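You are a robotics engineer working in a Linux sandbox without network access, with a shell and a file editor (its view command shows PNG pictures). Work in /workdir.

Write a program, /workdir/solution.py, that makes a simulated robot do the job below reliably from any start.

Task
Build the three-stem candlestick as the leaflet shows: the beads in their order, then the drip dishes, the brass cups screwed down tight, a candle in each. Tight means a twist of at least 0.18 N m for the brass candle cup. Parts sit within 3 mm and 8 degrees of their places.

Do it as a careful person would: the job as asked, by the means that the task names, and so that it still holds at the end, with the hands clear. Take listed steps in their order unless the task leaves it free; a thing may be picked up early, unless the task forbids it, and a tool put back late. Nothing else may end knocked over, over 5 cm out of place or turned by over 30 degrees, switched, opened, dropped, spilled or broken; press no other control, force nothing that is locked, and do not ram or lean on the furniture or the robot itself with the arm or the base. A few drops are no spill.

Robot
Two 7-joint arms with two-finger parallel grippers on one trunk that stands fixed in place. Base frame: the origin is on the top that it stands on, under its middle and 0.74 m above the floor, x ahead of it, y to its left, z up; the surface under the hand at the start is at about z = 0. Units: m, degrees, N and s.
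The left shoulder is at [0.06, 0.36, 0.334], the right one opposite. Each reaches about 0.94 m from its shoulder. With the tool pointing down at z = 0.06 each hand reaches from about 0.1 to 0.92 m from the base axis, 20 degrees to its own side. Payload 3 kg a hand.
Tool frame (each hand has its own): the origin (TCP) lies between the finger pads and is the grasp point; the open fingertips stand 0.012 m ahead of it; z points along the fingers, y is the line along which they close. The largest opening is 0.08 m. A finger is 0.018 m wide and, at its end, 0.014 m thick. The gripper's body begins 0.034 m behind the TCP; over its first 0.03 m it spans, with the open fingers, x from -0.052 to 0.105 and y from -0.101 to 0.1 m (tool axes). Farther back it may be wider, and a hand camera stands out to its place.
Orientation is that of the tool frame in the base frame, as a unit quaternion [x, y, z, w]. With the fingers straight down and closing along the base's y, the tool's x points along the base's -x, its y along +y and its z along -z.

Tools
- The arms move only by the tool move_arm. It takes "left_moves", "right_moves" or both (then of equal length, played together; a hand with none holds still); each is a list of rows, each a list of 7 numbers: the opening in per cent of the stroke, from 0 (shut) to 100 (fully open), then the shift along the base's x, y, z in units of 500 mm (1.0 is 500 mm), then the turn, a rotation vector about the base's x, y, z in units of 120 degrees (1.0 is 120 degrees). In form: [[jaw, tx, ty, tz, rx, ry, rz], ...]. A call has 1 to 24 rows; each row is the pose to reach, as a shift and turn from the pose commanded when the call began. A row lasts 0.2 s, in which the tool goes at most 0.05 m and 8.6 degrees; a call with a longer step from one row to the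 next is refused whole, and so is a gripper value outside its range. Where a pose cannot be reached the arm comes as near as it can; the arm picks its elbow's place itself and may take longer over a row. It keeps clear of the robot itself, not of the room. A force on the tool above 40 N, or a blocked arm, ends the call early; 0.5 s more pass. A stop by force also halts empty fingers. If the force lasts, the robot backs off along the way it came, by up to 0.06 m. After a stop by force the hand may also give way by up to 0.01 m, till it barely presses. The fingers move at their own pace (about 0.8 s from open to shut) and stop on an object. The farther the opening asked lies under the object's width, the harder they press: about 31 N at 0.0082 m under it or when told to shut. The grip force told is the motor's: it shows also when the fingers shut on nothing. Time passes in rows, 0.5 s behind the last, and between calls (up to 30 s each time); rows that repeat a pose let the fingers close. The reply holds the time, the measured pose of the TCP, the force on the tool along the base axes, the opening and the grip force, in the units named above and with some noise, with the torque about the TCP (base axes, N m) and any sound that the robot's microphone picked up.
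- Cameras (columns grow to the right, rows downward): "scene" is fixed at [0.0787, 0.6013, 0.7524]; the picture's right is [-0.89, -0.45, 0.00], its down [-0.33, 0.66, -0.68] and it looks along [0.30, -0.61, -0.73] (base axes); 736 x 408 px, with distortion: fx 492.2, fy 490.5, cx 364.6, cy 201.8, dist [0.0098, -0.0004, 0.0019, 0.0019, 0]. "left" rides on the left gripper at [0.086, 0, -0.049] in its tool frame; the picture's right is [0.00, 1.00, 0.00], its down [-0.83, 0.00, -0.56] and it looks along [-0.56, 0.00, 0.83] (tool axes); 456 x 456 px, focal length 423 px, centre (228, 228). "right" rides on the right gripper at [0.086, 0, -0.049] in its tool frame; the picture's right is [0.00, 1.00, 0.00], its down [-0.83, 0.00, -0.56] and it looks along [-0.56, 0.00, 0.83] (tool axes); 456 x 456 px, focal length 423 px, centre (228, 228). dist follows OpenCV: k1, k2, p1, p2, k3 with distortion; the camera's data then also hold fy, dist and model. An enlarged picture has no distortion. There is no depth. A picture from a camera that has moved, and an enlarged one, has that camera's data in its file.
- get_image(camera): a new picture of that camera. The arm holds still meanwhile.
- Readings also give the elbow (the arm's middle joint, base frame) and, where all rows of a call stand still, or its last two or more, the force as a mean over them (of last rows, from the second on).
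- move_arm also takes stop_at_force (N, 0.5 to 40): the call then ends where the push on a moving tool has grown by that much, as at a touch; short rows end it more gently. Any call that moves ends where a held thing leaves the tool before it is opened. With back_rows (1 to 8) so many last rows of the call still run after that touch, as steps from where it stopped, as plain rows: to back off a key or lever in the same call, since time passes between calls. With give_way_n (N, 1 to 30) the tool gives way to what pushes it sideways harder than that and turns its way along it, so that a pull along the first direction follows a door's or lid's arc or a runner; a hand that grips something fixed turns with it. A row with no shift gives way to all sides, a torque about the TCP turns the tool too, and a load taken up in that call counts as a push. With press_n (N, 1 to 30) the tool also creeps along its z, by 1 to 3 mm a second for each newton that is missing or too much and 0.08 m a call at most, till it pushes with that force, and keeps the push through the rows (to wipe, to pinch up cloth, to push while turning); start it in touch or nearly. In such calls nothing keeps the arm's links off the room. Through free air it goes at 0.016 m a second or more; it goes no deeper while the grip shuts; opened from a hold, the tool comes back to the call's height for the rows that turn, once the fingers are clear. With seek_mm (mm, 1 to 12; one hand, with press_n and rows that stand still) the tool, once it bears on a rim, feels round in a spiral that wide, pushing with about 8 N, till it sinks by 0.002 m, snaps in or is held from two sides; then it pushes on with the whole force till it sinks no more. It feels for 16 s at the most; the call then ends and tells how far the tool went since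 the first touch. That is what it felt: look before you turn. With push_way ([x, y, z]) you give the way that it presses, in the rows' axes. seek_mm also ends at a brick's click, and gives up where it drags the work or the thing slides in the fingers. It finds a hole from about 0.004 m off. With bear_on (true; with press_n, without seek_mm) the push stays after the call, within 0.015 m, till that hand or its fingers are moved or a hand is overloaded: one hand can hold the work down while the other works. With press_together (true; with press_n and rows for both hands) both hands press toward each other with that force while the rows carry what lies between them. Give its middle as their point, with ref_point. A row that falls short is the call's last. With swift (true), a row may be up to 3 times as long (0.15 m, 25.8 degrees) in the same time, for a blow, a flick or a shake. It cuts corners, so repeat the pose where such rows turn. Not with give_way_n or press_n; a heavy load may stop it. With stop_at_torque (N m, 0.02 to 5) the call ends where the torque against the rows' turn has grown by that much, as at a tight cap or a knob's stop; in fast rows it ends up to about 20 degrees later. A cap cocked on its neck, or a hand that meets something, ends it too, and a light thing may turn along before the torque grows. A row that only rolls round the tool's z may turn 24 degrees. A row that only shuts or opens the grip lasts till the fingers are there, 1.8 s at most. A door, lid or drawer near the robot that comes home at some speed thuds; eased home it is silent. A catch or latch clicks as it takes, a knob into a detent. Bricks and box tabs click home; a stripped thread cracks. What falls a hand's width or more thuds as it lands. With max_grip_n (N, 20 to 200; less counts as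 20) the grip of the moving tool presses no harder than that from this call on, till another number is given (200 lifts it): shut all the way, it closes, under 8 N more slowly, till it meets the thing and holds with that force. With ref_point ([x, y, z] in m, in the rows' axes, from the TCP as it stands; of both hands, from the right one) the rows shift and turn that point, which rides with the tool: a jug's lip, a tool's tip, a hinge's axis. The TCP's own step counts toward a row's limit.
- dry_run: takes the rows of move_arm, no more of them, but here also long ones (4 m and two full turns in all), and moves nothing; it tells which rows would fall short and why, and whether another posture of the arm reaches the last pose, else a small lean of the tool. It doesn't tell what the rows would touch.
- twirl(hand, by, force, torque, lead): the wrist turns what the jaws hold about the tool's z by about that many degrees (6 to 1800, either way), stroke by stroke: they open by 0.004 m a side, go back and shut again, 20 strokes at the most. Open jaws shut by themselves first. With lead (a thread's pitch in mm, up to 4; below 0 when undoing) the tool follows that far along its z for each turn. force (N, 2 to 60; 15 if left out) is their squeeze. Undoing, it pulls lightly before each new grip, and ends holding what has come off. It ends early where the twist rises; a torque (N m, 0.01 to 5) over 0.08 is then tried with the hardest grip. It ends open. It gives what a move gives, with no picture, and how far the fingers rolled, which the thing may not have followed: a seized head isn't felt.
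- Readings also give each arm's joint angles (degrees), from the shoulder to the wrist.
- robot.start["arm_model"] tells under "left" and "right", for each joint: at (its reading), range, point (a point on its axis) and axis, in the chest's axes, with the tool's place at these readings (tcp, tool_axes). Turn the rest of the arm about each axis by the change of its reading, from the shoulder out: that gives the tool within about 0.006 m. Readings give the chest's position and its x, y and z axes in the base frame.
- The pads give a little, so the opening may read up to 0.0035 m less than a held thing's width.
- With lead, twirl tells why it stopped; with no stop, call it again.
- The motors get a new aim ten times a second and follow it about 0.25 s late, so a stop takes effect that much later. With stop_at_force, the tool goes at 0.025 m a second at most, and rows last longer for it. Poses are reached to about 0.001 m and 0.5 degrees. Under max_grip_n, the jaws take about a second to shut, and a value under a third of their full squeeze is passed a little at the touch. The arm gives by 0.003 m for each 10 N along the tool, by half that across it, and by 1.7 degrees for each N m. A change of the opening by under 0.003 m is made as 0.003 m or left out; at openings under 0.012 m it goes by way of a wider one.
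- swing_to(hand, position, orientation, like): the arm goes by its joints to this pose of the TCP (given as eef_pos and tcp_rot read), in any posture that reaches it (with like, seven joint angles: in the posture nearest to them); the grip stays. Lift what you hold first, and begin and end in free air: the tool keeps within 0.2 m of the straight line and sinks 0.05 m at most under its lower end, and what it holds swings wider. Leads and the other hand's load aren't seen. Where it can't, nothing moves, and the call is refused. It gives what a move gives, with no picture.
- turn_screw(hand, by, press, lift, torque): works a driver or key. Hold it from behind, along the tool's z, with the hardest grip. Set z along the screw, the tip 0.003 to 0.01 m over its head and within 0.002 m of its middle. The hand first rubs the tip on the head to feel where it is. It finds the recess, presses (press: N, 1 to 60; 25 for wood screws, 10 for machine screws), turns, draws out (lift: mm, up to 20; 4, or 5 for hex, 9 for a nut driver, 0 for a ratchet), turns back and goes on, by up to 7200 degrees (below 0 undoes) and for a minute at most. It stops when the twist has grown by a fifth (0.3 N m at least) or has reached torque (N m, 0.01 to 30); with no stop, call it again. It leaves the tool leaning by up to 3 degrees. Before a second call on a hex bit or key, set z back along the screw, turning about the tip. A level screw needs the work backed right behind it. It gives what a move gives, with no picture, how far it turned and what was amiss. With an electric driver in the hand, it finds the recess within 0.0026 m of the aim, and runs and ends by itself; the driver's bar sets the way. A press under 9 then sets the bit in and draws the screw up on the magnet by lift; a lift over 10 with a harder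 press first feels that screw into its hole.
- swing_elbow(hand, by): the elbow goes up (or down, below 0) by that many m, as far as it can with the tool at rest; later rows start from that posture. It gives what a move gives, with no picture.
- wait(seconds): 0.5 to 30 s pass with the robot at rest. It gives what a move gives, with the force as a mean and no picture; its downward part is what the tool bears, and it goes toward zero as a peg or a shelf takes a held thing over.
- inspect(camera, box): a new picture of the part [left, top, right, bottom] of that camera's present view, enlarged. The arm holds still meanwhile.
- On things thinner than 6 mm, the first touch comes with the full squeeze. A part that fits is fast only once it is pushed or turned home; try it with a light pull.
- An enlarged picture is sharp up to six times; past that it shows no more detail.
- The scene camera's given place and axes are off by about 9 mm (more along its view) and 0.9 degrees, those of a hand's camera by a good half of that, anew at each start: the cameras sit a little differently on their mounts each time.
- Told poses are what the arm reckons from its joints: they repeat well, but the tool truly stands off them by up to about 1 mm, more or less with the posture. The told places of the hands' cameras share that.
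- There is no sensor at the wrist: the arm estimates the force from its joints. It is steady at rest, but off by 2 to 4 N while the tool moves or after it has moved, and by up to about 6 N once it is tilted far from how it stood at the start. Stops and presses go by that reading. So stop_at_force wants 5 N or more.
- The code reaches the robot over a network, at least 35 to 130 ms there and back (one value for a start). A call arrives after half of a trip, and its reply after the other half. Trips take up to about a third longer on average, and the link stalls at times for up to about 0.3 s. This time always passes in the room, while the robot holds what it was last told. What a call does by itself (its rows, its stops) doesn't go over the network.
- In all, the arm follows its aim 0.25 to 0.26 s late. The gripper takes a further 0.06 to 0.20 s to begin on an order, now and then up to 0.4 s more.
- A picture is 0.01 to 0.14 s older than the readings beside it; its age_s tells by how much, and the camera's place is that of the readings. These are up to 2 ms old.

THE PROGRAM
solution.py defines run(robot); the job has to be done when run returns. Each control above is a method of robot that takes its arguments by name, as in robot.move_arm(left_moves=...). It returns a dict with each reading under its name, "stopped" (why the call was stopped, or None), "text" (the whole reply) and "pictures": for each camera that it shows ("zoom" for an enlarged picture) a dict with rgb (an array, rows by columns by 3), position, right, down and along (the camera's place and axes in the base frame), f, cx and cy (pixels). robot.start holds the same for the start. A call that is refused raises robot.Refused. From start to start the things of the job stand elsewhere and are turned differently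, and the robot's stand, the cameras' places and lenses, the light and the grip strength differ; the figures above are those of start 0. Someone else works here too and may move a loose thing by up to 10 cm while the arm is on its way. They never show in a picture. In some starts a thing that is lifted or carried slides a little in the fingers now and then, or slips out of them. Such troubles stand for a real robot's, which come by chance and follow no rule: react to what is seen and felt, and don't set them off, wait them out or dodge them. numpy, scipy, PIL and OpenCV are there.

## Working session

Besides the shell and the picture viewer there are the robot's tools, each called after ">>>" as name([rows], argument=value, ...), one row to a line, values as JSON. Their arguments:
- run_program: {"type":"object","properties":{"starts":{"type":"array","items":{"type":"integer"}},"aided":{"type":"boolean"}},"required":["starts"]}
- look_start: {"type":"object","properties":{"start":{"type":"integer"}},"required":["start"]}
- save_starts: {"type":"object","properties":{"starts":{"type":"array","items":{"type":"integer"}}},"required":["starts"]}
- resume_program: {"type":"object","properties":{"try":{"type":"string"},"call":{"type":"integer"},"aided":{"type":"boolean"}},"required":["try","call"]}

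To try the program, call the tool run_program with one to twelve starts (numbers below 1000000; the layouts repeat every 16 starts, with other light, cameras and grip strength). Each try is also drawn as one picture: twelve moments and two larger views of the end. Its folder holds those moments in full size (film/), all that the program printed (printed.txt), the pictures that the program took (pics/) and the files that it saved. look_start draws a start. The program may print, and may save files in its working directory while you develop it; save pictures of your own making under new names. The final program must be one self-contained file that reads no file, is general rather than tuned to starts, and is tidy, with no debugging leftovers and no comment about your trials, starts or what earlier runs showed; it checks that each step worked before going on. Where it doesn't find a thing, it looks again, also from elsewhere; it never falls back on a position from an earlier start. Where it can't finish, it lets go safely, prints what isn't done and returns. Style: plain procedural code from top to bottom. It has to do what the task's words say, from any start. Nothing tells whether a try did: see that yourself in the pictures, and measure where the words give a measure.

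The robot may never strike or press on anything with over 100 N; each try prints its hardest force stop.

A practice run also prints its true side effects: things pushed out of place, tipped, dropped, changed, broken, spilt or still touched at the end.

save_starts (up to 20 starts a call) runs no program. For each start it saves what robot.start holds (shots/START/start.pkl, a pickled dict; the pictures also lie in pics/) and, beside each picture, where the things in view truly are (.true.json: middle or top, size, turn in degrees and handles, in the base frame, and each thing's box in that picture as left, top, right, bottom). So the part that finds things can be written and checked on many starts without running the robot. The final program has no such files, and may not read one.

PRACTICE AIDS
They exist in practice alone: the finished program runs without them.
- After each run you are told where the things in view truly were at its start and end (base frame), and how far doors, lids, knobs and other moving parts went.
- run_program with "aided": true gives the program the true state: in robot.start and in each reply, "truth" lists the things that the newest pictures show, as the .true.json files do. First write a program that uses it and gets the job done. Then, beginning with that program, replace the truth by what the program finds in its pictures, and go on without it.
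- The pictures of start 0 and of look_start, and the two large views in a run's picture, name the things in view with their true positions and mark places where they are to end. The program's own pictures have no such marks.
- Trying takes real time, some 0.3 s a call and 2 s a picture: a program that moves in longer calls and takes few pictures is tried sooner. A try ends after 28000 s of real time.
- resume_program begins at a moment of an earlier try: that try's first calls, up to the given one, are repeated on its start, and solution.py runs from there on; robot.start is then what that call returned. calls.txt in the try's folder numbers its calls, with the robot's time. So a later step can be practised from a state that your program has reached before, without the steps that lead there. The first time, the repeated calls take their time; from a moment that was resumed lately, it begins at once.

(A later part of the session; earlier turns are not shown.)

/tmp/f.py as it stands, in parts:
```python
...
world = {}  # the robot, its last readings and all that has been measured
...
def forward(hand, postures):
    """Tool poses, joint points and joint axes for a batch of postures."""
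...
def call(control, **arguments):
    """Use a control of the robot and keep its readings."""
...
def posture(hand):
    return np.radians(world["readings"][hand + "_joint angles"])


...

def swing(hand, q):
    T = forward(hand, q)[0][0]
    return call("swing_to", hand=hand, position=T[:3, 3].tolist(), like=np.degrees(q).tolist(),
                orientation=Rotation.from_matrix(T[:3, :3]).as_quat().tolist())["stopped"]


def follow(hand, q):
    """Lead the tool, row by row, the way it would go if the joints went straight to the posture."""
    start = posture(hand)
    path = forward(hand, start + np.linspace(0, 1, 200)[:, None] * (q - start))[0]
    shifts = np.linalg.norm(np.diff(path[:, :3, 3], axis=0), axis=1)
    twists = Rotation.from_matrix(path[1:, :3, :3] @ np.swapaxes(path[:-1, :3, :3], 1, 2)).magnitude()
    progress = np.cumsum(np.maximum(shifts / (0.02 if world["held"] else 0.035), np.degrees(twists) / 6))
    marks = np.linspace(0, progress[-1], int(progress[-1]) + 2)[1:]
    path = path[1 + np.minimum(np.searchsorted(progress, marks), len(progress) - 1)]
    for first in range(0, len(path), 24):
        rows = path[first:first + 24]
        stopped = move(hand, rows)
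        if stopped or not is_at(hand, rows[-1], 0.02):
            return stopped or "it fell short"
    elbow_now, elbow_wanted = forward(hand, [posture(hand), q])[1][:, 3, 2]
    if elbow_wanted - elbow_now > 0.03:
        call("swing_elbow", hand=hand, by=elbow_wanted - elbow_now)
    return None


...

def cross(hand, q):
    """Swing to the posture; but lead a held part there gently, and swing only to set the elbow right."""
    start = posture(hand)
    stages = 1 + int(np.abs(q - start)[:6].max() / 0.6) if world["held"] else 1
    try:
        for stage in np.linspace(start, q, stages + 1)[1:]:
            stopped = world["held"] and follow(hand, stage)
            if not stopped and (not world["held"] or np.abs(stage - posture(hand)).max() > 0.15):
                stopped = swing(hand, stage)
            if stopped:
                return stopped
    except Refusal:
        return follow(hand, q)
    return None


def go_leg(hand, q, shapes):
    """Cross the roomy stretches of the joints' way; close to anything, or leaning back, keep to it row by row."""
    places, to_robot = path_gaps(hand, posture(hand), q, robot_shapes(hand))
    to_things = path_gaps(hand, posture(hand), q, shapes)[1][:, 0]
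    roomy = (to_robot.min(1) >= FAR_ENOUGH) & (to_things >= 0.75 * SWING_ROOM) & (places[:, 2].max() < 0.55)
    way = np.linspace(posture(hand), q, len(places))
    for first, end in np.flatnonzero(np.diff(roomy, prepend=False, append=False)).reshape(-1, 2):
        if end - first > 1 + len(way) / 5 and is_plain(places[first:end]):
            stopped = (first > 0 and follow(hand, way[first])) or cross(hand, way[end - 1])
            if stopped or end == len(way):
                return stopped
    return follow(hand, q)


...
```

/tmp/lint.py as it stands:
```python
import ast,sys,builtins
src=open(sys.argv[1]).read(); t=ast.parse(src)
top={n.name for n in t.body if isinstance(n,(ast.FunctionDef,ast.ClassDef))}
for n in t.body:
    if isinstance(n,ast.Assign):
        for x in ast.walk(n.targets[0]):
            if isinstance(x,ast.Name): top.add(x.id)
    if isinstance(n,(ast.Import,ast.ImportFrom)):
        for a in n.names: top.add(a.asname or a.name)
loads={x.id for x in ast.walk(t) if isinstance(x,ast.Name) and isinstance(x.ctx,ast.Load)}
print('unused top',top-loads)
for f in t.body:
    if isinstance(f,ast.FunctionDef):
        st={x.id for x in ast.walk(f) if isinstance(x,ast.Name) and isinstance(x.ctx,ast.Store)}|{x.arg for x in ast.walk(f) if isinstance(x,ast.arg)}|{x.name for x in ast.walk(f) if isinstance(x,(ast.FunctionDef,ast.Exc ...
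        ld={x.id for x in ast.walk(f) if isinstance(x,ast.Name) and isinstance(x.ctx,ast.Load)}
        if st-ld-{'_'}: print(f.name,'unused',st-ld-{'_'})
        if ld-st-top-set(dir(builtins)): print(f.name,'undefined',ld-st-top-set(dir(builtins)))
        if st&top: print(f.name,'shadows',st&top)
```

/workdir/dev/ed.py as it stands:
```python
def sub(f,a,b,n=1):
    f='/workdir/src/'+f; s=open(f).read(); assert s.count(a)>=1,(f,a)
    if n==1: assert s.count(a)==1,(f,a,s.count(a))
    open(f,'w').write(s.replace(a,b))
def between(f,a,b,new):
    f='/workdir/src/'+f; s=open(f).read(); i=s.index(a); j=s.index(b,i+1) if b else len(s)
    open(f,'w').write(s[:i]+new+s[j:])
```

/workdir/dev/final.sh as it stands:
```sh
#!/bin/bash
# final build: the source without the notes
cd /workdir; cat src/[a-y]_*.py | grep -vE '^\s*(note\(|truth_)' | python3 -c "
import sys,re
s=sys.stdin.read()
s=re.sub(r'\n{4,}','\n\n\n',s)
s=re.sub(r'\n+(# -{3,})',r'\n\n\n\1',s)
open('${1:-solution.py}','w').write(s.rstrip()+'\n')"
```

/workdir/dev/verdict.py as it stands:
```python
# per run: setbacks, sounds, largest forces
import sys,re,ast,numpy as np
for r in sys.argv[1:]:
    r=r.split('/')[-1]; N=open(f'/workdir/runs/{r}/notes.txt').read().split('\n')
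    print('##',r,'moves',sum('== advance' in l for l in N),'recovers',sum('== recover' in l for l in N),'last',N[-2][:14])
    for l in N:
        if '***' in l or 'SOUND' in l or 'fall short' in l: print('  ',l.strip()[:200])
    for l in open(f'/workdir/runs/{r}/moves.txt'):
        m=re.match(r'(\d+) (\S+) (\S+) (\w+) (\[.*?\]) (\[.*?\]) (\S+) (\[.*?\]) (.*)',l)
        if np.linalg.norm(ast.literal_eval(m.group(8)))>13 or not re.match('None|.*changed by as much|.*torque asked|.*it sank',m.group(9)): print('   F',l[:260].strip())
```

>>> run_program(starts=[94,95,96,97,98,99,100,101,102,103], aided=true)

```text
start 94: the program ran to its end; ended at 1684 s after 1017 calls; force stops 0; side effects: none; picture: runs/063_start94/film.png
truly, at the start (base frame, m): green barrel bead middle [0.556, 0.228, 0.017], turned -51.0 degrees; blue round bead middle [0.362, -0.173, 0.028], turned -179.0 degrees; drip dish middle [0.245, 0.075, 0.02], turned -162.0 degrees; purple spindle bead middle [0.481, 0.006, 0.028], turned 162.0 degrees; yellow drum bead middle [0.523, -0.357, 0.015], turned 87.0 degrees; orange disc bead middle [0.351, 0.259, 0.023], turned 28.0 degrees; drip dish middle [0.289, -0.038, 0.02], turned -126.0 degrees; green barrel bead middle [0.474, -0.147, 0.029], turned 75.0 degrees; blue round bead middle [0.449, 0.168, 0.028], turned -179.0 degrees; drip dish middle [0.204, -0.12, 0.015], turned -165.0 degrees; red candle middle [0.28, -0.175, 0.053], turned -90.0 degrees; red candle middle [0.28, -0.225, 0.053], turned -90.0 degrees; red candle middle [0.28, -0.275, 0.053], turned -90.0 degrees; brass candle cup middle [0.3, 0.153, 0.026], turned 4.0 degrees; brass candle cup middle [0.229, 0.2, 0.026], turned 11.0 degrees; brass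 candle cup middle [0.239, 0.313, 0.026], turned -84.0 degrees
truly, at the end (base frame, m): green barrel bead middle [0.383, 0.09, 0.059], turned 128.0 degrees; blue round bead middle [0.382, -0.09, 0.092], turned -99.0 degrees; drip dish middle [0.383, 0.09, 0.116], turned 147.0 degrees; purple spindle bead middle [0.382, 0.0, 0.058], turned 31.0 degrees; orange disc bead middle [0.382, 0.0, 0.115], turned 107.0 degrees; drip dish middle [0.382, -0.09, 0.116], turned 13.0 degrees; green barrel bead middle [0.382, -0.09, 0.059], turned 24.0 degrees; blue round bead middle [0.383, 0.09, 0.092], turned 170.0 degrees; drip dish middle [0.382, 0.0, 0.134], turned 152.0 degrees; red candle middle [0.382, -0.091, 0.169], turned -90.0 degrees; red candle middle [0.384, 0.089, 0.169], turned -170.0 degrees; red candle middle [0.383, 0.0, 0.187], turned -101.0 degrees; brass candle cup middle [0.384, 0.09, 0.131], turned -179.0 degrees; brass candle cup middle [0.382, -0.09, 0.131], turned -50.0 degrees; brass candle cup middle [0.383, 0.0, 0.149], turned -123.0 degrees

start 95: the program ran to its end; ended at 1618 s after 958 calls; force stops 0; side effects: none; picture: runs/063_start95/film.png
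truly, at the start (base frame, m): green barrel bead middle [0.449, 0.369, 0.029], turned 109.0 degrees; blue round bead middle [0.463, -0.083, 0.028], turned -85.0 degrees; drip dish middle [0.234, 0.202, 0.02], turned 110.0 degrees; purple spindle bead middle [0.354, 0.239, 0.028], turned 168.0 degrees; orange disc bead middle [0.375, 0.32, 0.023], turned -90.0 degrees; drip dish middle [0.243, 0.059, 0.02], turned 42.0 degrees; green barrel bead middle [0.491, 0.034, 0.029], turned -71.0 degrees; blue round bead middle [0.441, 0.217, 0.028], turned -160.0 degrees; drip dish middle [0.188, -0.129, 0.008], turned -132.0 degrees; red candle middle [0.28, -0.125, 0.053], turned -90.0 degrees; red candle middle [0.28, -0.175, 0.053], turned -90.0 degrees; red candle middle [0.28, -0.225, 0.053], turned -90.0 degrees; brass candle cup middle [0.269, -0.021, 0.026], turned -148.0 degrees; brass candle cup middle [0.25, 0.277, 0.026], turned -155.0 degrees; brass candle cup middle [0.258, 0.36, 0.026], turned -168.0 degrees; candlestick leaflet middle [0.632, 0.094, 0.133], turned -90.0 degrees
truly, at the end (base frame, m): green barrel bead middle [0.386, 0.139, 0.059], turned 60.0 degrees; blue round bead middle [0.382, -0.041, 0.092], turned -87.0 degrees; drip dish middle [0.385, 0.141, 0.116], turned 90.0 degrees; purple spindle bead middle [0.384, 0.05, 0.058], turned 109.0 degrees; yellow drum bead middle [0.383, 0.05, 0.089], turned 171.0 degrees; orange disc bead middle [0.383, 0.05, 0.115], turned -31.0 degrees; drip dish middle [0.382, -0.041, 0.116], turned 51.0 degrees; green barrel bead middle [0.382, -0.04, 0.059], turned 118.0 degrees; blue round bead middle [0.385, 0.139, 0.092], turned -131.0 degrees; drip dish middle [0.383, 0.05, 0.134], turned 67.0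 degrees; red candle middle [0.383, -0.04, 0.169], turned -141.0 degrees; red candle middle [0.385, 0.14, 0.169], turned -130.0 degrees; red candle middle [0.383, 0.049, 0.187], turned 30.0 degrees; brass candle cup middle [0.382, -0.04, 0.131], turned 29.0 degrees; brass candle cup middle [0.385, 0.14, 0.131], turned 108.0 degrees; brass candle cup middle [0.384, 0.05, 0.149], turned -77.0 degrees
purple for stem 2: the purple part is not where it was

start 96: the program ran to its end; ended at 1596 s after 947 calls; force stops 0; side effects: none; picture: runs/063_start96/film.png
truly, at the start (base frame, m): green barrel bead middle [0.434, 0.318, 0.029], turned -92.0 degrees; blue round bead middle [0.467, 0.07, 0.028], turned 14.0 degrees; drip dish middle [0.275, 0.049, 0.02], turned 88.0 degrees; purple spindle bead middle [0.361, 0.172, 0.028], turned 43.0 degrees; yellow drum bead middle [0.367, -0.29, 0.027], turned -1.0 degrees; orange disc bead middle [0.368, 0.26, 0.023], turned -157.0 degrees; drip dish middle [0.196, 0.159, 0.012], turned -102.0 degrees; green barrel bead middle [0.472, -0.106, 0.029], turned -157.0 degrees; blue round bead middle [0.489, 0.162, 0.028], turned 164.0 degrees; drip dish middle [0.246, -0.119, 0.02], turned -80.0 degrees; red candle middle [0.28, -0.175, 0.053], turned -90.0 degrees; red candle middle [0.28, -0.225, 0.053], turned -90.0 degrees; red candle middle [0.28, -0.275, 0.053], turned -90.0 degrees; brass candle cup middle [0.293, 0.155, 0.026], turned 0.0 degrees; brass candle cup middle [0.278, 0.204, 0.026], turned -4.0 degrees; brass candle cup middle [0.189, 0.288, 0.014], turned 58.0 degrees
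truly, at the end (base frame, m): green barrel bead middle [0.384, 0.09, 0.059], turned -113.0 degrees; blue round bead middle [0.382, -0.09, 0.092], turned 44.0 degrees; drip dish middle [0.385, 0.09, 0.116], turned -43.0 degrees; purple spindle bead middle [0.383, 0.0, 0.058], turned 13.0 degrees; orange disc bead middle [0.383, 0.0, 0.115], turned 62.0 degrees; drip dish middle [0.383, 0.001, 0.134], turned 95.0 degrees; green barrel bead middle [0.382, -0.09, 0.059], turned 63.0 degrees; blue round bead middle [0.385, 0.089, 0.092], turned 43.0 degrees; drip dish middle [0.383, -0.09, 0.116], turned 19.0 degrees; red candle middle [0.382, -0.09, 0.169], turned -100.0 degrees; red candle middle [0.385, 0.09, 0.169], turned -160.0 degrees; red candle middle [0.384, 0.0, 0.187], turned -110.0 degrees; brass candle cup middle [0.385, 0.09, 0.131], turned -3.0 degrees; brass candle cup middle [0.382, -0.09, 0.131], turned -81.0 degrees; brass candle cup middle [0.383, 0.0, 0.149], turned 3.0 degrees

start 97: the program ran to its end; ended at 1522 s after 897 calls; force stops 0; side effects: none; picture: runs/063_start97/film.png
truly, at the start (base frame, m): green barrel bead middle [0.438, 0.246, 0.029], turned 26.0 degrees; blue round bead middle [0.483, -0.094, 0.028], turned -102.0 degrees; drip dish middle [0.222, 0.067, 0.02], turned -174.0 degrees; purple spindle bead middle [0.392, 0.132, 0.028], turned -95.0 degrees; yellow drum bead middle [0.352, -0.355, 0.027], turned 81.0 degrees; orange disc bead middle [0.375, 0.22, 0.023], turned -90.0 degrees; drip dish middle [0.27, -0.05, 0.02], turned -90.0 degrees; green barrel bead middle [0.376, -0.243, 0.029], turned 7.0 degrees; blue round bead middle [0.485, 0.054, 0.028], turned -79.0 degrees;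 drip dish middle [0.217, -0.157, 0.02], turned 162.0 degrees; red candle middle [0.28, -0.225, 0.053], turned -90.0 degrees; red candle middle [0.28, -0.275, 0.053], turned -90.0 degrees; red candle middle [0.28, -0.325, 0.053], turned -90.0 degrees; brass candle cup middle [0.171, 0.13, 0.014], turned 68.0 degrees; brass candle cup middle [0.281, 0.195, 0.026], turned -138.0 degrees; brass candle cup middle [0.23, 0.202, 0.026], turned 178.0 degrees
truly, at the end (base frame, m): green barrel bead middle [0.385, 0.04, 0.059], turned -16.0 degrees; blue round bead middle [0.385, -0.14, 0.092], turned 107.0 degrees; drip dish middle [0.386, 0.039, 0.116], turned 135.0 degrees; purple spindle bead middle [0.385, -0.05, 0.058], turned -95.0 degrees; yellow drum bead middle [0.385, -0.05, 0.089], turned -89.0 degrees; orange disc bead middle [0.385, -0.05, 0.115], turned -141.0 degrees; drip dish middle [0.384, -0.141, 0.116], turned 160.0 degrees; green barrel bead middle [0.384, -0.14, 0.059], turned 7.0 degrees; blue round bead middle [0.386, 0.039, 0.092], turned -80.0 degrees; drip dish middle [0.385, -0.05, 0.134], turned -57.0 degrees; red candle middle [0.385, -0.14, 0.169], turned -140.0 degrees; red candle middle [0.385, 0.04, 0.169], turned -60.0 degrees; red candle middle [0.385, -0.05, 0.187], turned -160.0 degrees; brass candle cup middle [0.385, -0.14, 0.131], turned 105.0 degrees; brass candle cup middle [0.385, 0.04, 0.131], turned 87.0 degrees; brass candle cup middle [0.385, -0.05, 0.149], turned -97.0 degrees

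start 98: the program ran to its end; ended at 1759 s after 1009 calls; force stops 0; side effects: none; picture: runs/063_start98/film.png
truly, at the start (base frame, m): green barrel bead middle [0.485, 0.258, 0.029], turned 21.0 degrees; blue round bead middle [0.483, -0.131, 0.028], turned -158.0 degrees; drip dish middle [0.217, 0.094, 0.02], turned 36.0 degrees; purple spindle bead middle [0.385, 0.178, 0.028], turned -118.0 degrees; yellow drum bead middle [0.415, -0.313, 0.027], turned -163.0 degrees; orange disc bead middle [0.374, 0.31, 0.023], turned -173.0 degrees; drip dish middle [0.236, 0.0, 0.02], turned -113.0 degrees; green barrel bead middle [0.518, -0.024, 0.018], turned 90.0 degrees; blue round bead middle [0.527, 0.164, 0.02], turned -55.0 degrees; drip dish middle [0.172, -0.174, 0.008], turned 127.0 degrees; red candle middle [0.28, -0.175, 0.053], turned -90.0 degrees; red candle middle [0.28, -0.225, 0.053], turned -90.0 degrees; red candle middle [0.28, -0.275, 0.053], turned -90.0 degrees; brass candle cup middle [0.313, 0.147, 0.026], turned 32.0 degrees; brass candle cup middle [0.314, 0.356, 0.017], turned 92.0 degrees; brass candle cup middle [0.227, 0.288, 0.026], turned -6.0 degrees
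truly, at the end (base frame, m): green barrel bead middle [0.385, -0.09, 0.059], turned -69.0 degrees; blue round bead middle [0.385, -0.09, 0.092], turned -18.0 degrees; drip dish middle [0.385, 0.09, 0.116], turned 6.0 degrees; purple spindle bead middle [0.385, -0.001, 0.058], turned -88.0 degrees; yellow drum bead middle [0.385, 0.0, 0.089], turned 57.0 degrees; orange disc bead middle [0.385, 0.0, 0.115], turned -133.0 degrees; drip dish middle [0.384, -0.09, 0.116], turned -114.0 degrees; green barrel bead middle [0.384, 0.089, 0.059], turned -56.0 degrees; blue round bead middle [0.384, 0.089, 0.092], turned 146.0 degrees; drip dish middle [0.386, -0.001, 0.134], turned 167.0 degrees; red candle middle [0.384, -0.091, 0.169], turned -60.0 degrees; red candle middle [0.385, 0.09, 0.169], turned -140.0 degrees; red candle middle [0.385, -0.001, 0.187], turned -10.0 degrees; brass candle cup middle [0.385, 0.09, 0.131], turned 150.0 degrees; brass candle cup middle [0.384, -0.09, 0.131], turned 32.0 degrees; brass candle cup middle [0.385, 0.0, 0.149], turned 0.0 degrees

start 99: the program ran to its end; ended at 1695 s after 994 calls; force stops 0; side effects: none; picture: runs/063_start99/film.png
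truly, at the start (base frame, m): green barrel bead middle [0.442, 0.235, 0.029], turned -147.0 degrees; blue round bead middle [0.484, 0.002, 0.028], turned -46.0 degrees; drip dish middle [0.288, 0.078, 0.02], turned -23.0 degrees; purple spindle bead middle [0.427, 0.12, 0.028], turned 109.0 degrees; yellow drum bead middle [0.445, -0.365, 0.027], turned 75.0 degrees; orange disc bead middle [0.375, 0.22, 0.023], turned -90.0 degrees; drip dish middle [0.27, -0.05, 0.02], turned -90.0 degrees; green barrel bead middle [0.526, -0.258, 0.018], turned -92.0 degrees; blue round bead middle [0.493, 0.156, 0.028], turned 3.0 degrees; drip dish middle [0.197, -0.245, 0.013], turned -167.0 degrees; red candle middle [0.28, -0.225, 0.053], turned -90.0 degrees; red candle middle [0.28, -0.275, 0.053], turned -90.0 degrees; red candle middle [0.28, -0.325, 0.053], turned -90.0 degrees; brass candle cup middle [0.186, 0.129, 0.014], turned -161.0 degrees; brass candle cup middle [0.371, 0.31, 0.014], turned -156.0 degrees; brass candle cup middle [0.319, 0.229, 0.026], turned 26.0 degrees
truly, at the end (base frame, m): green barrel bead middle [0.384, -0.141, 0.059], turned 42.0 degrees; blue round bead middle [0.384, -0.141, 0.092], turned -116.0 degrees; drip dish middle [0.385, 0.038, 0.116], turned -4.0 degrees; purple spindle bead middle [0.384, -0.051, 0.058], turned -122.0 degrees; yellow drum bead middle [0.384, -0.051, 0.089], turned 103.0 degrees; orange disc bead middle [0.384, -0.051, 0.115], turned -70.0 degrees; drip dish middle [0.384, -0.141, 0.116], turned 29.0 degrees; green barrel bead middle [0.386, 0.038, 0.059], turned -7.0 degrees; blue round bead middle [0.386, 0.038, 0.092], turned 113.0 degrees; drip dish middle [0.384, -0.051, 0.134], turned -69.0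 degrees; red candle middle [0.384, -0.141, 0.169], turned -140.0 degrees; red candle middle [0.385, 0.039, 0.169], turned 21.0 degrees; red candle middle [0.385, -0.051, 0.187], turned -159.0 degrees; brass candle cup middle [0.384, -0.141, 0.131], turned 83.0 degrees; brass candle cup middle [0.385, -0.051, 0.149], turned 30.0 degrees; brass candle cup middle [0.386, 0.039, 0.131], turned 65.0 degrees

start 100: the program ran to its end; ended at 1631 s after 993 calls; force stops 0; side effects: none; picture: runs/063_start100/film.png
truly, at the start (base frame, m): green barrel bead middle [0.49, 0.263, 0.029], turned 140.0 degrees; blue round bead middle [0.411, -0.227, 0.028], turned -78.0 degrees; drip dish middle [0.225, -0.019, 0.02], turned 131.0 degrees; purple spindle bead middle [0.466, 0.001, 0.028], turned 169.0 degrees; yellow drum bead middle [0.348, -0.338, 0.027], turned -5.0 degrees; orange disc bead middle [0.375, 0.22, 0.023], turned -90.0 degrees; drip dish middle [0.226, -0.102, 0.02], turned 76.0 degrees; green barrel bead middle [0.462, 0.072, 0.029], turned -5.0 degrees; blue round bead middle [0.467, -0.125, 0.028], turned -16.0 degrees; drip dish middle [0.193, -0.251, 0.011], turned -69.0 degrees; red candle middle [0.28, -0.225, 0.053], turned -90.0 degrees; red candle middle [0.28, -0.275, 0.053], turned -90.0 degrees; red candle middle [0.28, -0.325, 0.053], turned -90.0 degrees; brass candle cup middle [0.228, 0.062, 0.026], turned -5.0 degrees; brass candle cup middle [0.221, 0.15, 0.026], turned -3.0 degrees; brass candle cup middle [0.188, 0.255, 0.014], turned 104.0 degrees
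truly, at the end (base frame, m): green barrel bead middle [0.385, 0.04, 0.059], turned 119.0 degrees; blue round bead middle [0.385, 0.04, 0.092], turned 162.0 degrees; drip dish middle [0.385, 0.04, 0.116], turned 119.0 degrees; purple spindle bead middle [0.384, -0.05, 0.058], turned 8.0 degrees; yellow drum bead middle [0.385, -0.05, 0.089], turned 75.0 degrees; orange disc bead middle [0.385, -0.05, 0.115], turned -70.0 degrees; drip dish middle [0.384, -0.141, 0.116], turned 126.0 degrees; green barrel bead middle [0.384, -0.141, 0.059], turned 75.0 degrees; drip dish middle [0.385, -0.05, 0.134], turned -12.0 degrees; red candle middle [0.385, 0.04, 0.169], turned -130.0 degrees; red candle middle [0.384, -0.14, 0.169], turned -70.0 degrees; red candle middle [0.385, -0.05, 0.187], turned -159.0 degrees; brass candle cup middle [0.384, -0.14, 0.131], turned 70.0 degrees; brass candle cup middle [0.386, 0.04, 0.131], turned -173.0 degrees; brass candle cup middle [0.385, -0.05, 0.149], turned 39.0 degrees

start 101: the program ran to its end; ended at 1676 s after 971 calls; force stops 0; side effects: none; picture: runs/063_start101/film.png
truly, at the start (base frame, m): green barrel bead middle [0.45, 0.22, 0.029], turned -90.0 degrees; blue round bead middle [0.414, -0.227, 0.028], turned 9.0 degrees; drip dish middle [0.207, 0.137, 0.016], turned -64.0 degrees; purple spindle bead middle [0.348, 0.138, 0.028], turned 23.0 degrees; yellow drum bead middle [0.534, -0.366, 0.015], turned -86.0 degrees; orange disc bead middle [0.375, 0.22, 0.023], turned -90.0 degrees; drip dish middle [0.188, -0.218, 0.008], turned 129.0 degrees; green barrel bead middle [0.481, -0.134, 0.029], turned 65.0 degrees; blue round bead middle [0.487, 0.13, 0.028], turned -123.0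 degrees; drip dish middle [0.268, -0.035, 0.02], turned -111.0 degrees; red candle middle [0.28, -0.225, 0.053], turned -90.0 degrees; red candle middle [0.28, -0.275, 0.053], turned -90.0 degrees; red candle middle [0.28, -0.325, 0.053], turned -90.0 degrees; brass candle cup middle [0.176, 0.066, 0.017], turned 169.0 degrees; brass candle cup middle [0.188, 0.34, 0.014], turned -68.0 degrees; brass candle cup middle [0.232, 0.222, 0.026], turned 82.0 degrees
truly, at the end (base frame, m): green barrel bead middle [0.384, 0.039, 0.059], turned -80.0 degrees; blue round bead middle [0.385, -0.141, 0.092], turned 69.0 degrees; drip dish middle [0.384, -0.051, 0.134], turned -120.0 degrees; purple spindle bead middle [0.384, -0.05, 0.058], turned 64.0 degrees; yellow drum bead middle [0.384, -0.051, 0.089], turned -146.0 degrees; orange disc bead middle [0.384, -0.051, 0.115], turned -60.0 degrees; drip dish middle [0.383, 0.039, 0.116], turned -2.0 degrees; green barrel bead middle [0.385, -0.141, 0.059], turned 35.0 degrees; blue round bead middle [0.383, 0.04, 0.092], turned 147.0 degrees; drip dish middle [0.384, -0.141, 0.116], turned -130.0 degrees; red candle middle [0.385, -0.141, 0.169], turned -60.0 degrees; red candle middle [0.383, 0.04, 0.169], turned -90.0 degrees; red candle middle [0.384, -0.051, 0.187], turned -101.0 degrees; brass candle cup middle [0.385, -0.14, 0.131], turned 7.0 degrees; brass candle cup middle [0.384, -0.05, 0.149], turned 167.0 degrees; brass candle cup middle [0.383, 0.04, 0.131], turned 59.0 degrees

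start 102: the program ran to its end; ended at 1768 s after 1096 calls; force stops 0; side effects: none; picture: runs/063_start102/film.png
truly, at the start (base frame, m): green barrel bead middle [0.479, 0.252, 0.029], turned 103.0 degrees; blue round bead middle [0.399, -0.221, 0.028], turned 125.0 degrees; drip dish middle [0.206, 0.013, 0.016], turned -42.0 degrees; purple spindle bead middle [0.375, 0.14, 0.028], turned -90.0 degrees; yellow drum bead middle [0.416, -0.316, 0.027], turned -171.0 degrees; orange disc bead middle [0.402, 0.216, 0.023], turned -66.0 degrees; drip dish middle [0.246, -0.102, 0.02], turned 38.0 degrees; green barrel bead middle [0.476, -0.147, 0.029], turned -93.0 degrees; blue round bead middle [0.476, 0.139, 0.028], turned -126.0 degrees; drip dish middle [0.181, -0.216, 0.008], turned 84.0 degrees; red candle middle [0.28, -0.225, 0.053], turned -90.0 degrees; red candle middle [0.28, -0.275, 0.053], turned -90.0 degrees; red candle middle [0.28, -0.325, 0.053], turned -90.0 degrees; brass candle cup middle [0.232, 0.114, 0.026], turned 144.0 degrees; brass candle cup middle [0.319, 0.182, 0.026], turned -157.0 degrees; brass candle cup middle [0.234, 0.246, 0.026], turned 4.0 degrees
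truly, at the end (base frame, m): green barrel bead middle [0.385, 0.039, 0.059], turned 123.0 degrees; blue round bead middle [0.383, -0.142, 0.092], turned 179.0 degrees; drip dish middle [0.383, -0.051, 0.134], turned -8.0 degrees; purple spindle bead middle [0.384, -0.05, 0.058], turned -160.0 degrees; yellow drum bead middle [0.384, -0.05, 0.089], turned 149.0 degrees; orange disc bead middle [0.384, -0.05, 0.115], turned -87.0 degrees; drip dish middle [0.383, -0.141, 0.116], turned 47.0 degrees; green barrel bead middle [0.383, -0.141, 0.059], turned -14.0 degrees; blue round bead middle [0.385, 0.04, 0.092], turned -116.0 degrees; drip dish middle [0.386, 0.039, 0.116], turned -167.0 degrees; red candle middle [0.383, -0.141, 0.169], turned -50.0 degrees; red candle middle [0.385, 0.039, 0.169], turned -50.0 degrees; red candle middle [0.384, -0.051, 0.187], turned -159.0 degrees; brass candle cup middle [0.383, -0.141, 0.131], turned 25.0 degrees; brass candle cup middle [0.384, -0.051, 0.149], turned 74.0 degrees; brass candle cup middle [0.385, 0.039, 0.131], turned -146.0 degrees
cup for stem 1: stopped while lifting a part: stopped in row 5 (right hand): the held thing left the tool; the commanded pose is now the measured one
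cup for stem 2: stopped while lifting a part: stopped in row 5 (right hand): the held thing left the tool; the commanded pose is now the measured one

start 103: the program ran to its end; ended at 1781 s after 1048 calls; force stops 0; side effects: none; picture: runs/063_start103/film.png
truly, at the start (base frame, m): green barrel bead middle [0.431, 0.295, 0.029], turned -178.0 degrees; blue round bead middle [0.391, -0.202, 0.028], turned 101.0 degrees; drip dish middle [0.167, 0.031, 0.02], turned 55.0 degrees; purple spindle bead middle [0.459, 0.158, 0.019], turned 20.0 degrees; yellow drum bead middle [0.33, -0.288, 0.027], turned -94.0 degrees; orange disc bead middle [0.316, 0.225, 0.023], turned -19.0 degrees; drip dish middle [0.136, 0.15, 0.008], turned 1.0 degrees; green barrel bead middle [0.438, 0.015, 0.029], turned -61.0 degrees; blue round bead middle [0.44, 0.084, 0.028], turned 36.0 degrees; drip dish middle [0.153, -0.111, 0.015], turned -68.0 degrees; red candle middle [0.23, -0.175, 0.053], turned -90.0 degrees; red candle middle [0.23, -0.225, 0.053], turned -90.0 degrees; red candle middle [0.23, -0.275, 0.053], turned -90.0 degrees; brass candle cup middle [0.242, -0.008, 0.026], turned 8.0 degrees; brass candle cup middle [0.095, 0.201, 0.014], turned 10.0 degrees; brass candle cup middle [0.243, 0.279, 0.026], turned -15.0 degrees
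truly, at the end (base frame, m): green barrel bead middle [0.333, 0.089, 0.059], turned 152.0 degrees; drip dish middle [0.334, -0.091, 0.116], turned -75.0 degrees; purple spindle bead middle [0.334, -0.001, 0.058], turned 63.0 degrees; orange disc bead middle [0.335, -0.001, 0.115], turned -150.0 degrees; drip dish middle [0.334, 0.089, 0.116], turned -130.0 degrees; green barrel bead middle [0.334, -0.092, 0.059], turned -141.0 degrees; blue round bead middle [0.334, 0.089, 0.092], turned 116.0 degrees; drip dish middle [0.334, -0.002, 0.134], turned 155.0 degrees; red candle middle [0.334, -0.091, 0.169], turned -61.0 degrees; red candle middle [0.333, 0.088, 0.169], turned 129.0 degrees; red candle middle [0.334, -0.002, 0.187], turned 160.0 degrees; brass candle cup middle [0.334, 0.089, 0.131], turned 2.0 degrees; brass candle cup middle [0.334, -0.091, 0.131], turned 136.0 degrees; brass candle cup middle [0.334, -0.001, 0.149], turned -151.0 degrees
```

```bash
cd /workdir; dev/final.sh; cp solution.py dev/solution_063.py; python3 dev/verdict.py runs/063_*; grep -h ENDS runs/063_*/notes.txt | cut -c1-120 | head -50; grep -h " pull" runs/063_*/notes.txt | cut -c1-200; grep -h "^stopped" runs/063_*/notes.txt | sort | uniq -c
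```

```text
## 063_start100 moves 22 recovers 0 last    [1626.2]   
## 063_start101 moves 21 recovers 0 last    [1671.6]   
## 063_start102 moves 23 recovers 2 last    [1763.6]   
   [803.1] *** cup for stem 1: stopped while lifting a part: stopped in row 5 (right hand): the held thing left the tool; the commanded pose is now the measured one
   [1356.3] *** cup for stem 2: stopped while lifting a part: stopped in row 5 (right hand): the held thing left the tool; the commanded pose is now the measured one
   F 612 803.1 move_arm right [0.3376, 0.1773, 0.0629] [44.8, 38.0, 15.1, 106.9, 11.5, 45.9, -125.1] 0.0 [-1.8, -0.2, -2.4] stopped in row 5 (right hand): the held thing left the tool; the commanded pose is now the measured one
   F 868 1356.3 move_arm right [0.2554, 0.0935, 0.0803] [58.3, 18.6, 7.5, 138.6, -6.0, 22.5, -39.1] 0.0 [-3.1, -0.8, -1.7] stopped in row 5 (right hand): the held thing left the tool; the commanded pose is now the measured one
## 063_start103 moves 23 recovers 0 last    [1774.1]   
## 063_start94 moves 23 recovers 0 last    [1679.4]   
## 063_start95 moves 21 recovers 1 last    [1614.0]   
   [385.2] *** purple for stem 2: the purple part is not where it was
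## 063_start96 moves 21 recovers 0 last    [1591.3]   
## 063_start97 moves 19 recovers 0 last    [1517.5]   
## 063_start98 moves 23 recovers 0 last    [1754.9]   
## 063_start99 moves 22 recovers 0 last    [1690.1]   
   [1144.1] ENDS right [0.03, 0.03] [21.7, 2.6] 0.02
   [1157.7] ENDS right [0.03, -0.0025] [0.03, 0.03] 0.02
   [1238.7] ENDS right [0.03, 0.03] [0.0197, 0.03] 0.008
   [1259.2] ENDS right [20.8, 16.9] [0.03, 0.03] 0.008
     30 stopped: the twist at the wrist rose to the torque asked for
```

View /workdir/runs/054_start85/film.png

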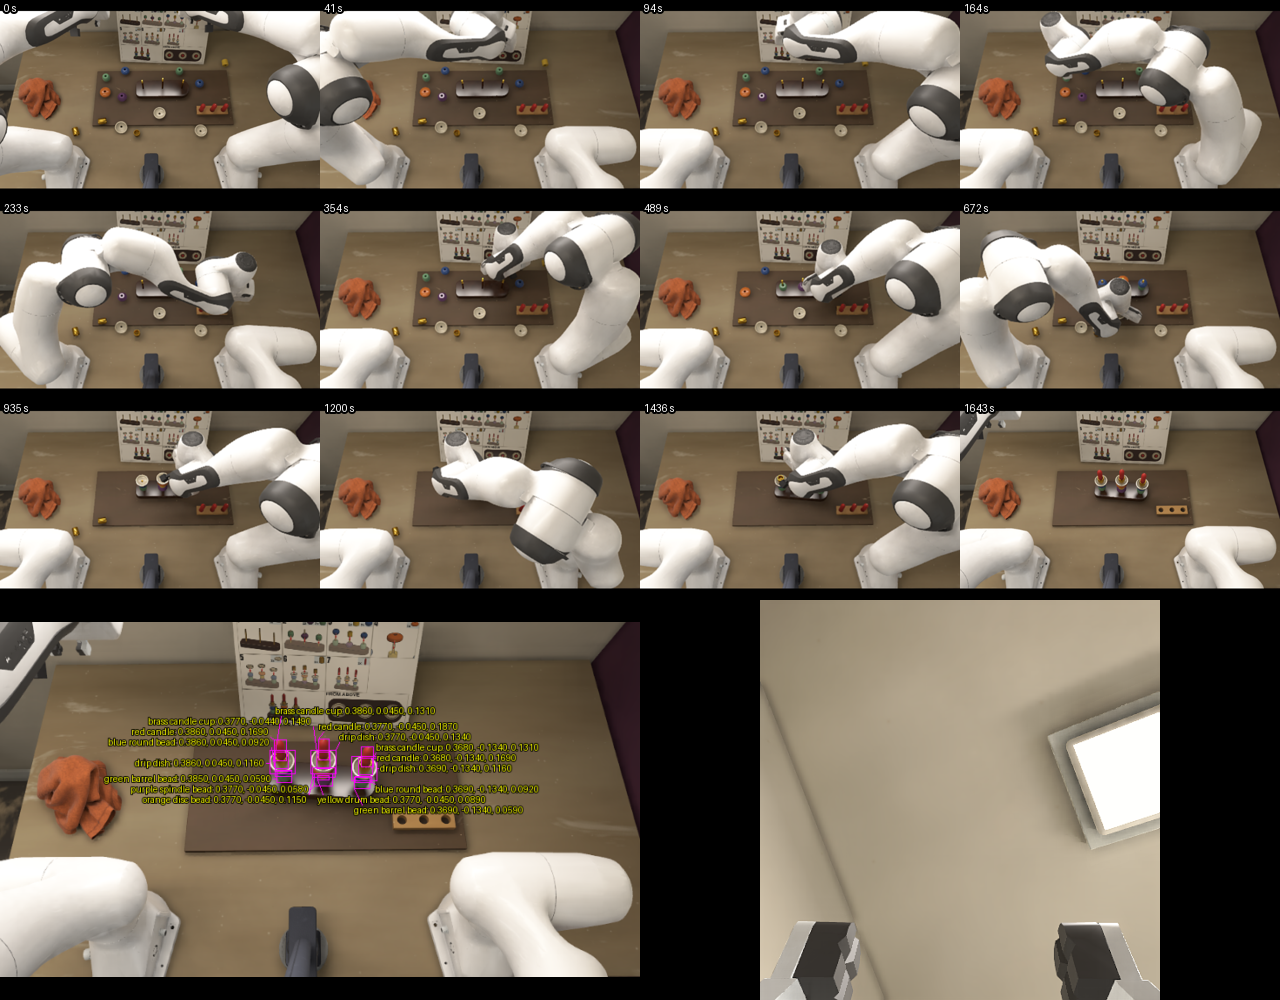

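```bash
cd /workdir && cat > /tmp/e2.py <<'E'
exec(open('/workdir/dev/ed.py').read())
between('e_move.py','def swing(','def follow(','')
between('e_move.py','def cross(','def go_leg(','''def swing(hand, q):
    T = forward(hand, q)[0][0]
    try:
        return call("swing_to", hand=hand, position=T[:3, 3].tolist(), like=np.degrees(q).tolist(),
                    orientation=Rotation.from_matrix(T[:3, :3]).as_quat().tolist())["stopped"]
    except Refusal:
        return follow(hand, q)


def carry(hand, q):
    """Lead a held part gently to the posture, and swing only to set the elbow right where it has drifted."""
    start = posture(hand)
    for stage in np.linspace(start, q, 2 + int(np.abs(q - start)[:6].max() / 0.6))[1:]:
        stopped = follow(hand, stage) or (np.abs(stage - posture(hand)).max() > 0.15 and swing(hand, stage))
        if stopped:
            return stopped
    return None


''')
sub('e_move.py','''    way = np.linspace(posture(hand), q, len(places))
''','''    way, cross = np.linspace(posture(hand), q, len(places)), carry if world["held"] else swing
''')
sub('e_move.py','''Cross the roomy stretches of the joints' way; close to anything, or leaning back, keep to it row by row.''','''Cross the roomy stretches of the joints' way freely; close to anything, or leaning back, go row by row.''')
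E
python3 /tmp/e2.py; dev/final.sh /tmp/f.py; python3 /tmp/lint.py /tmp/f.py; awk 'length>120' /tmp/f.py; dev/build.sh solution.py dev/note.py dev/live.py
```

```text
unused top {'run'}
```

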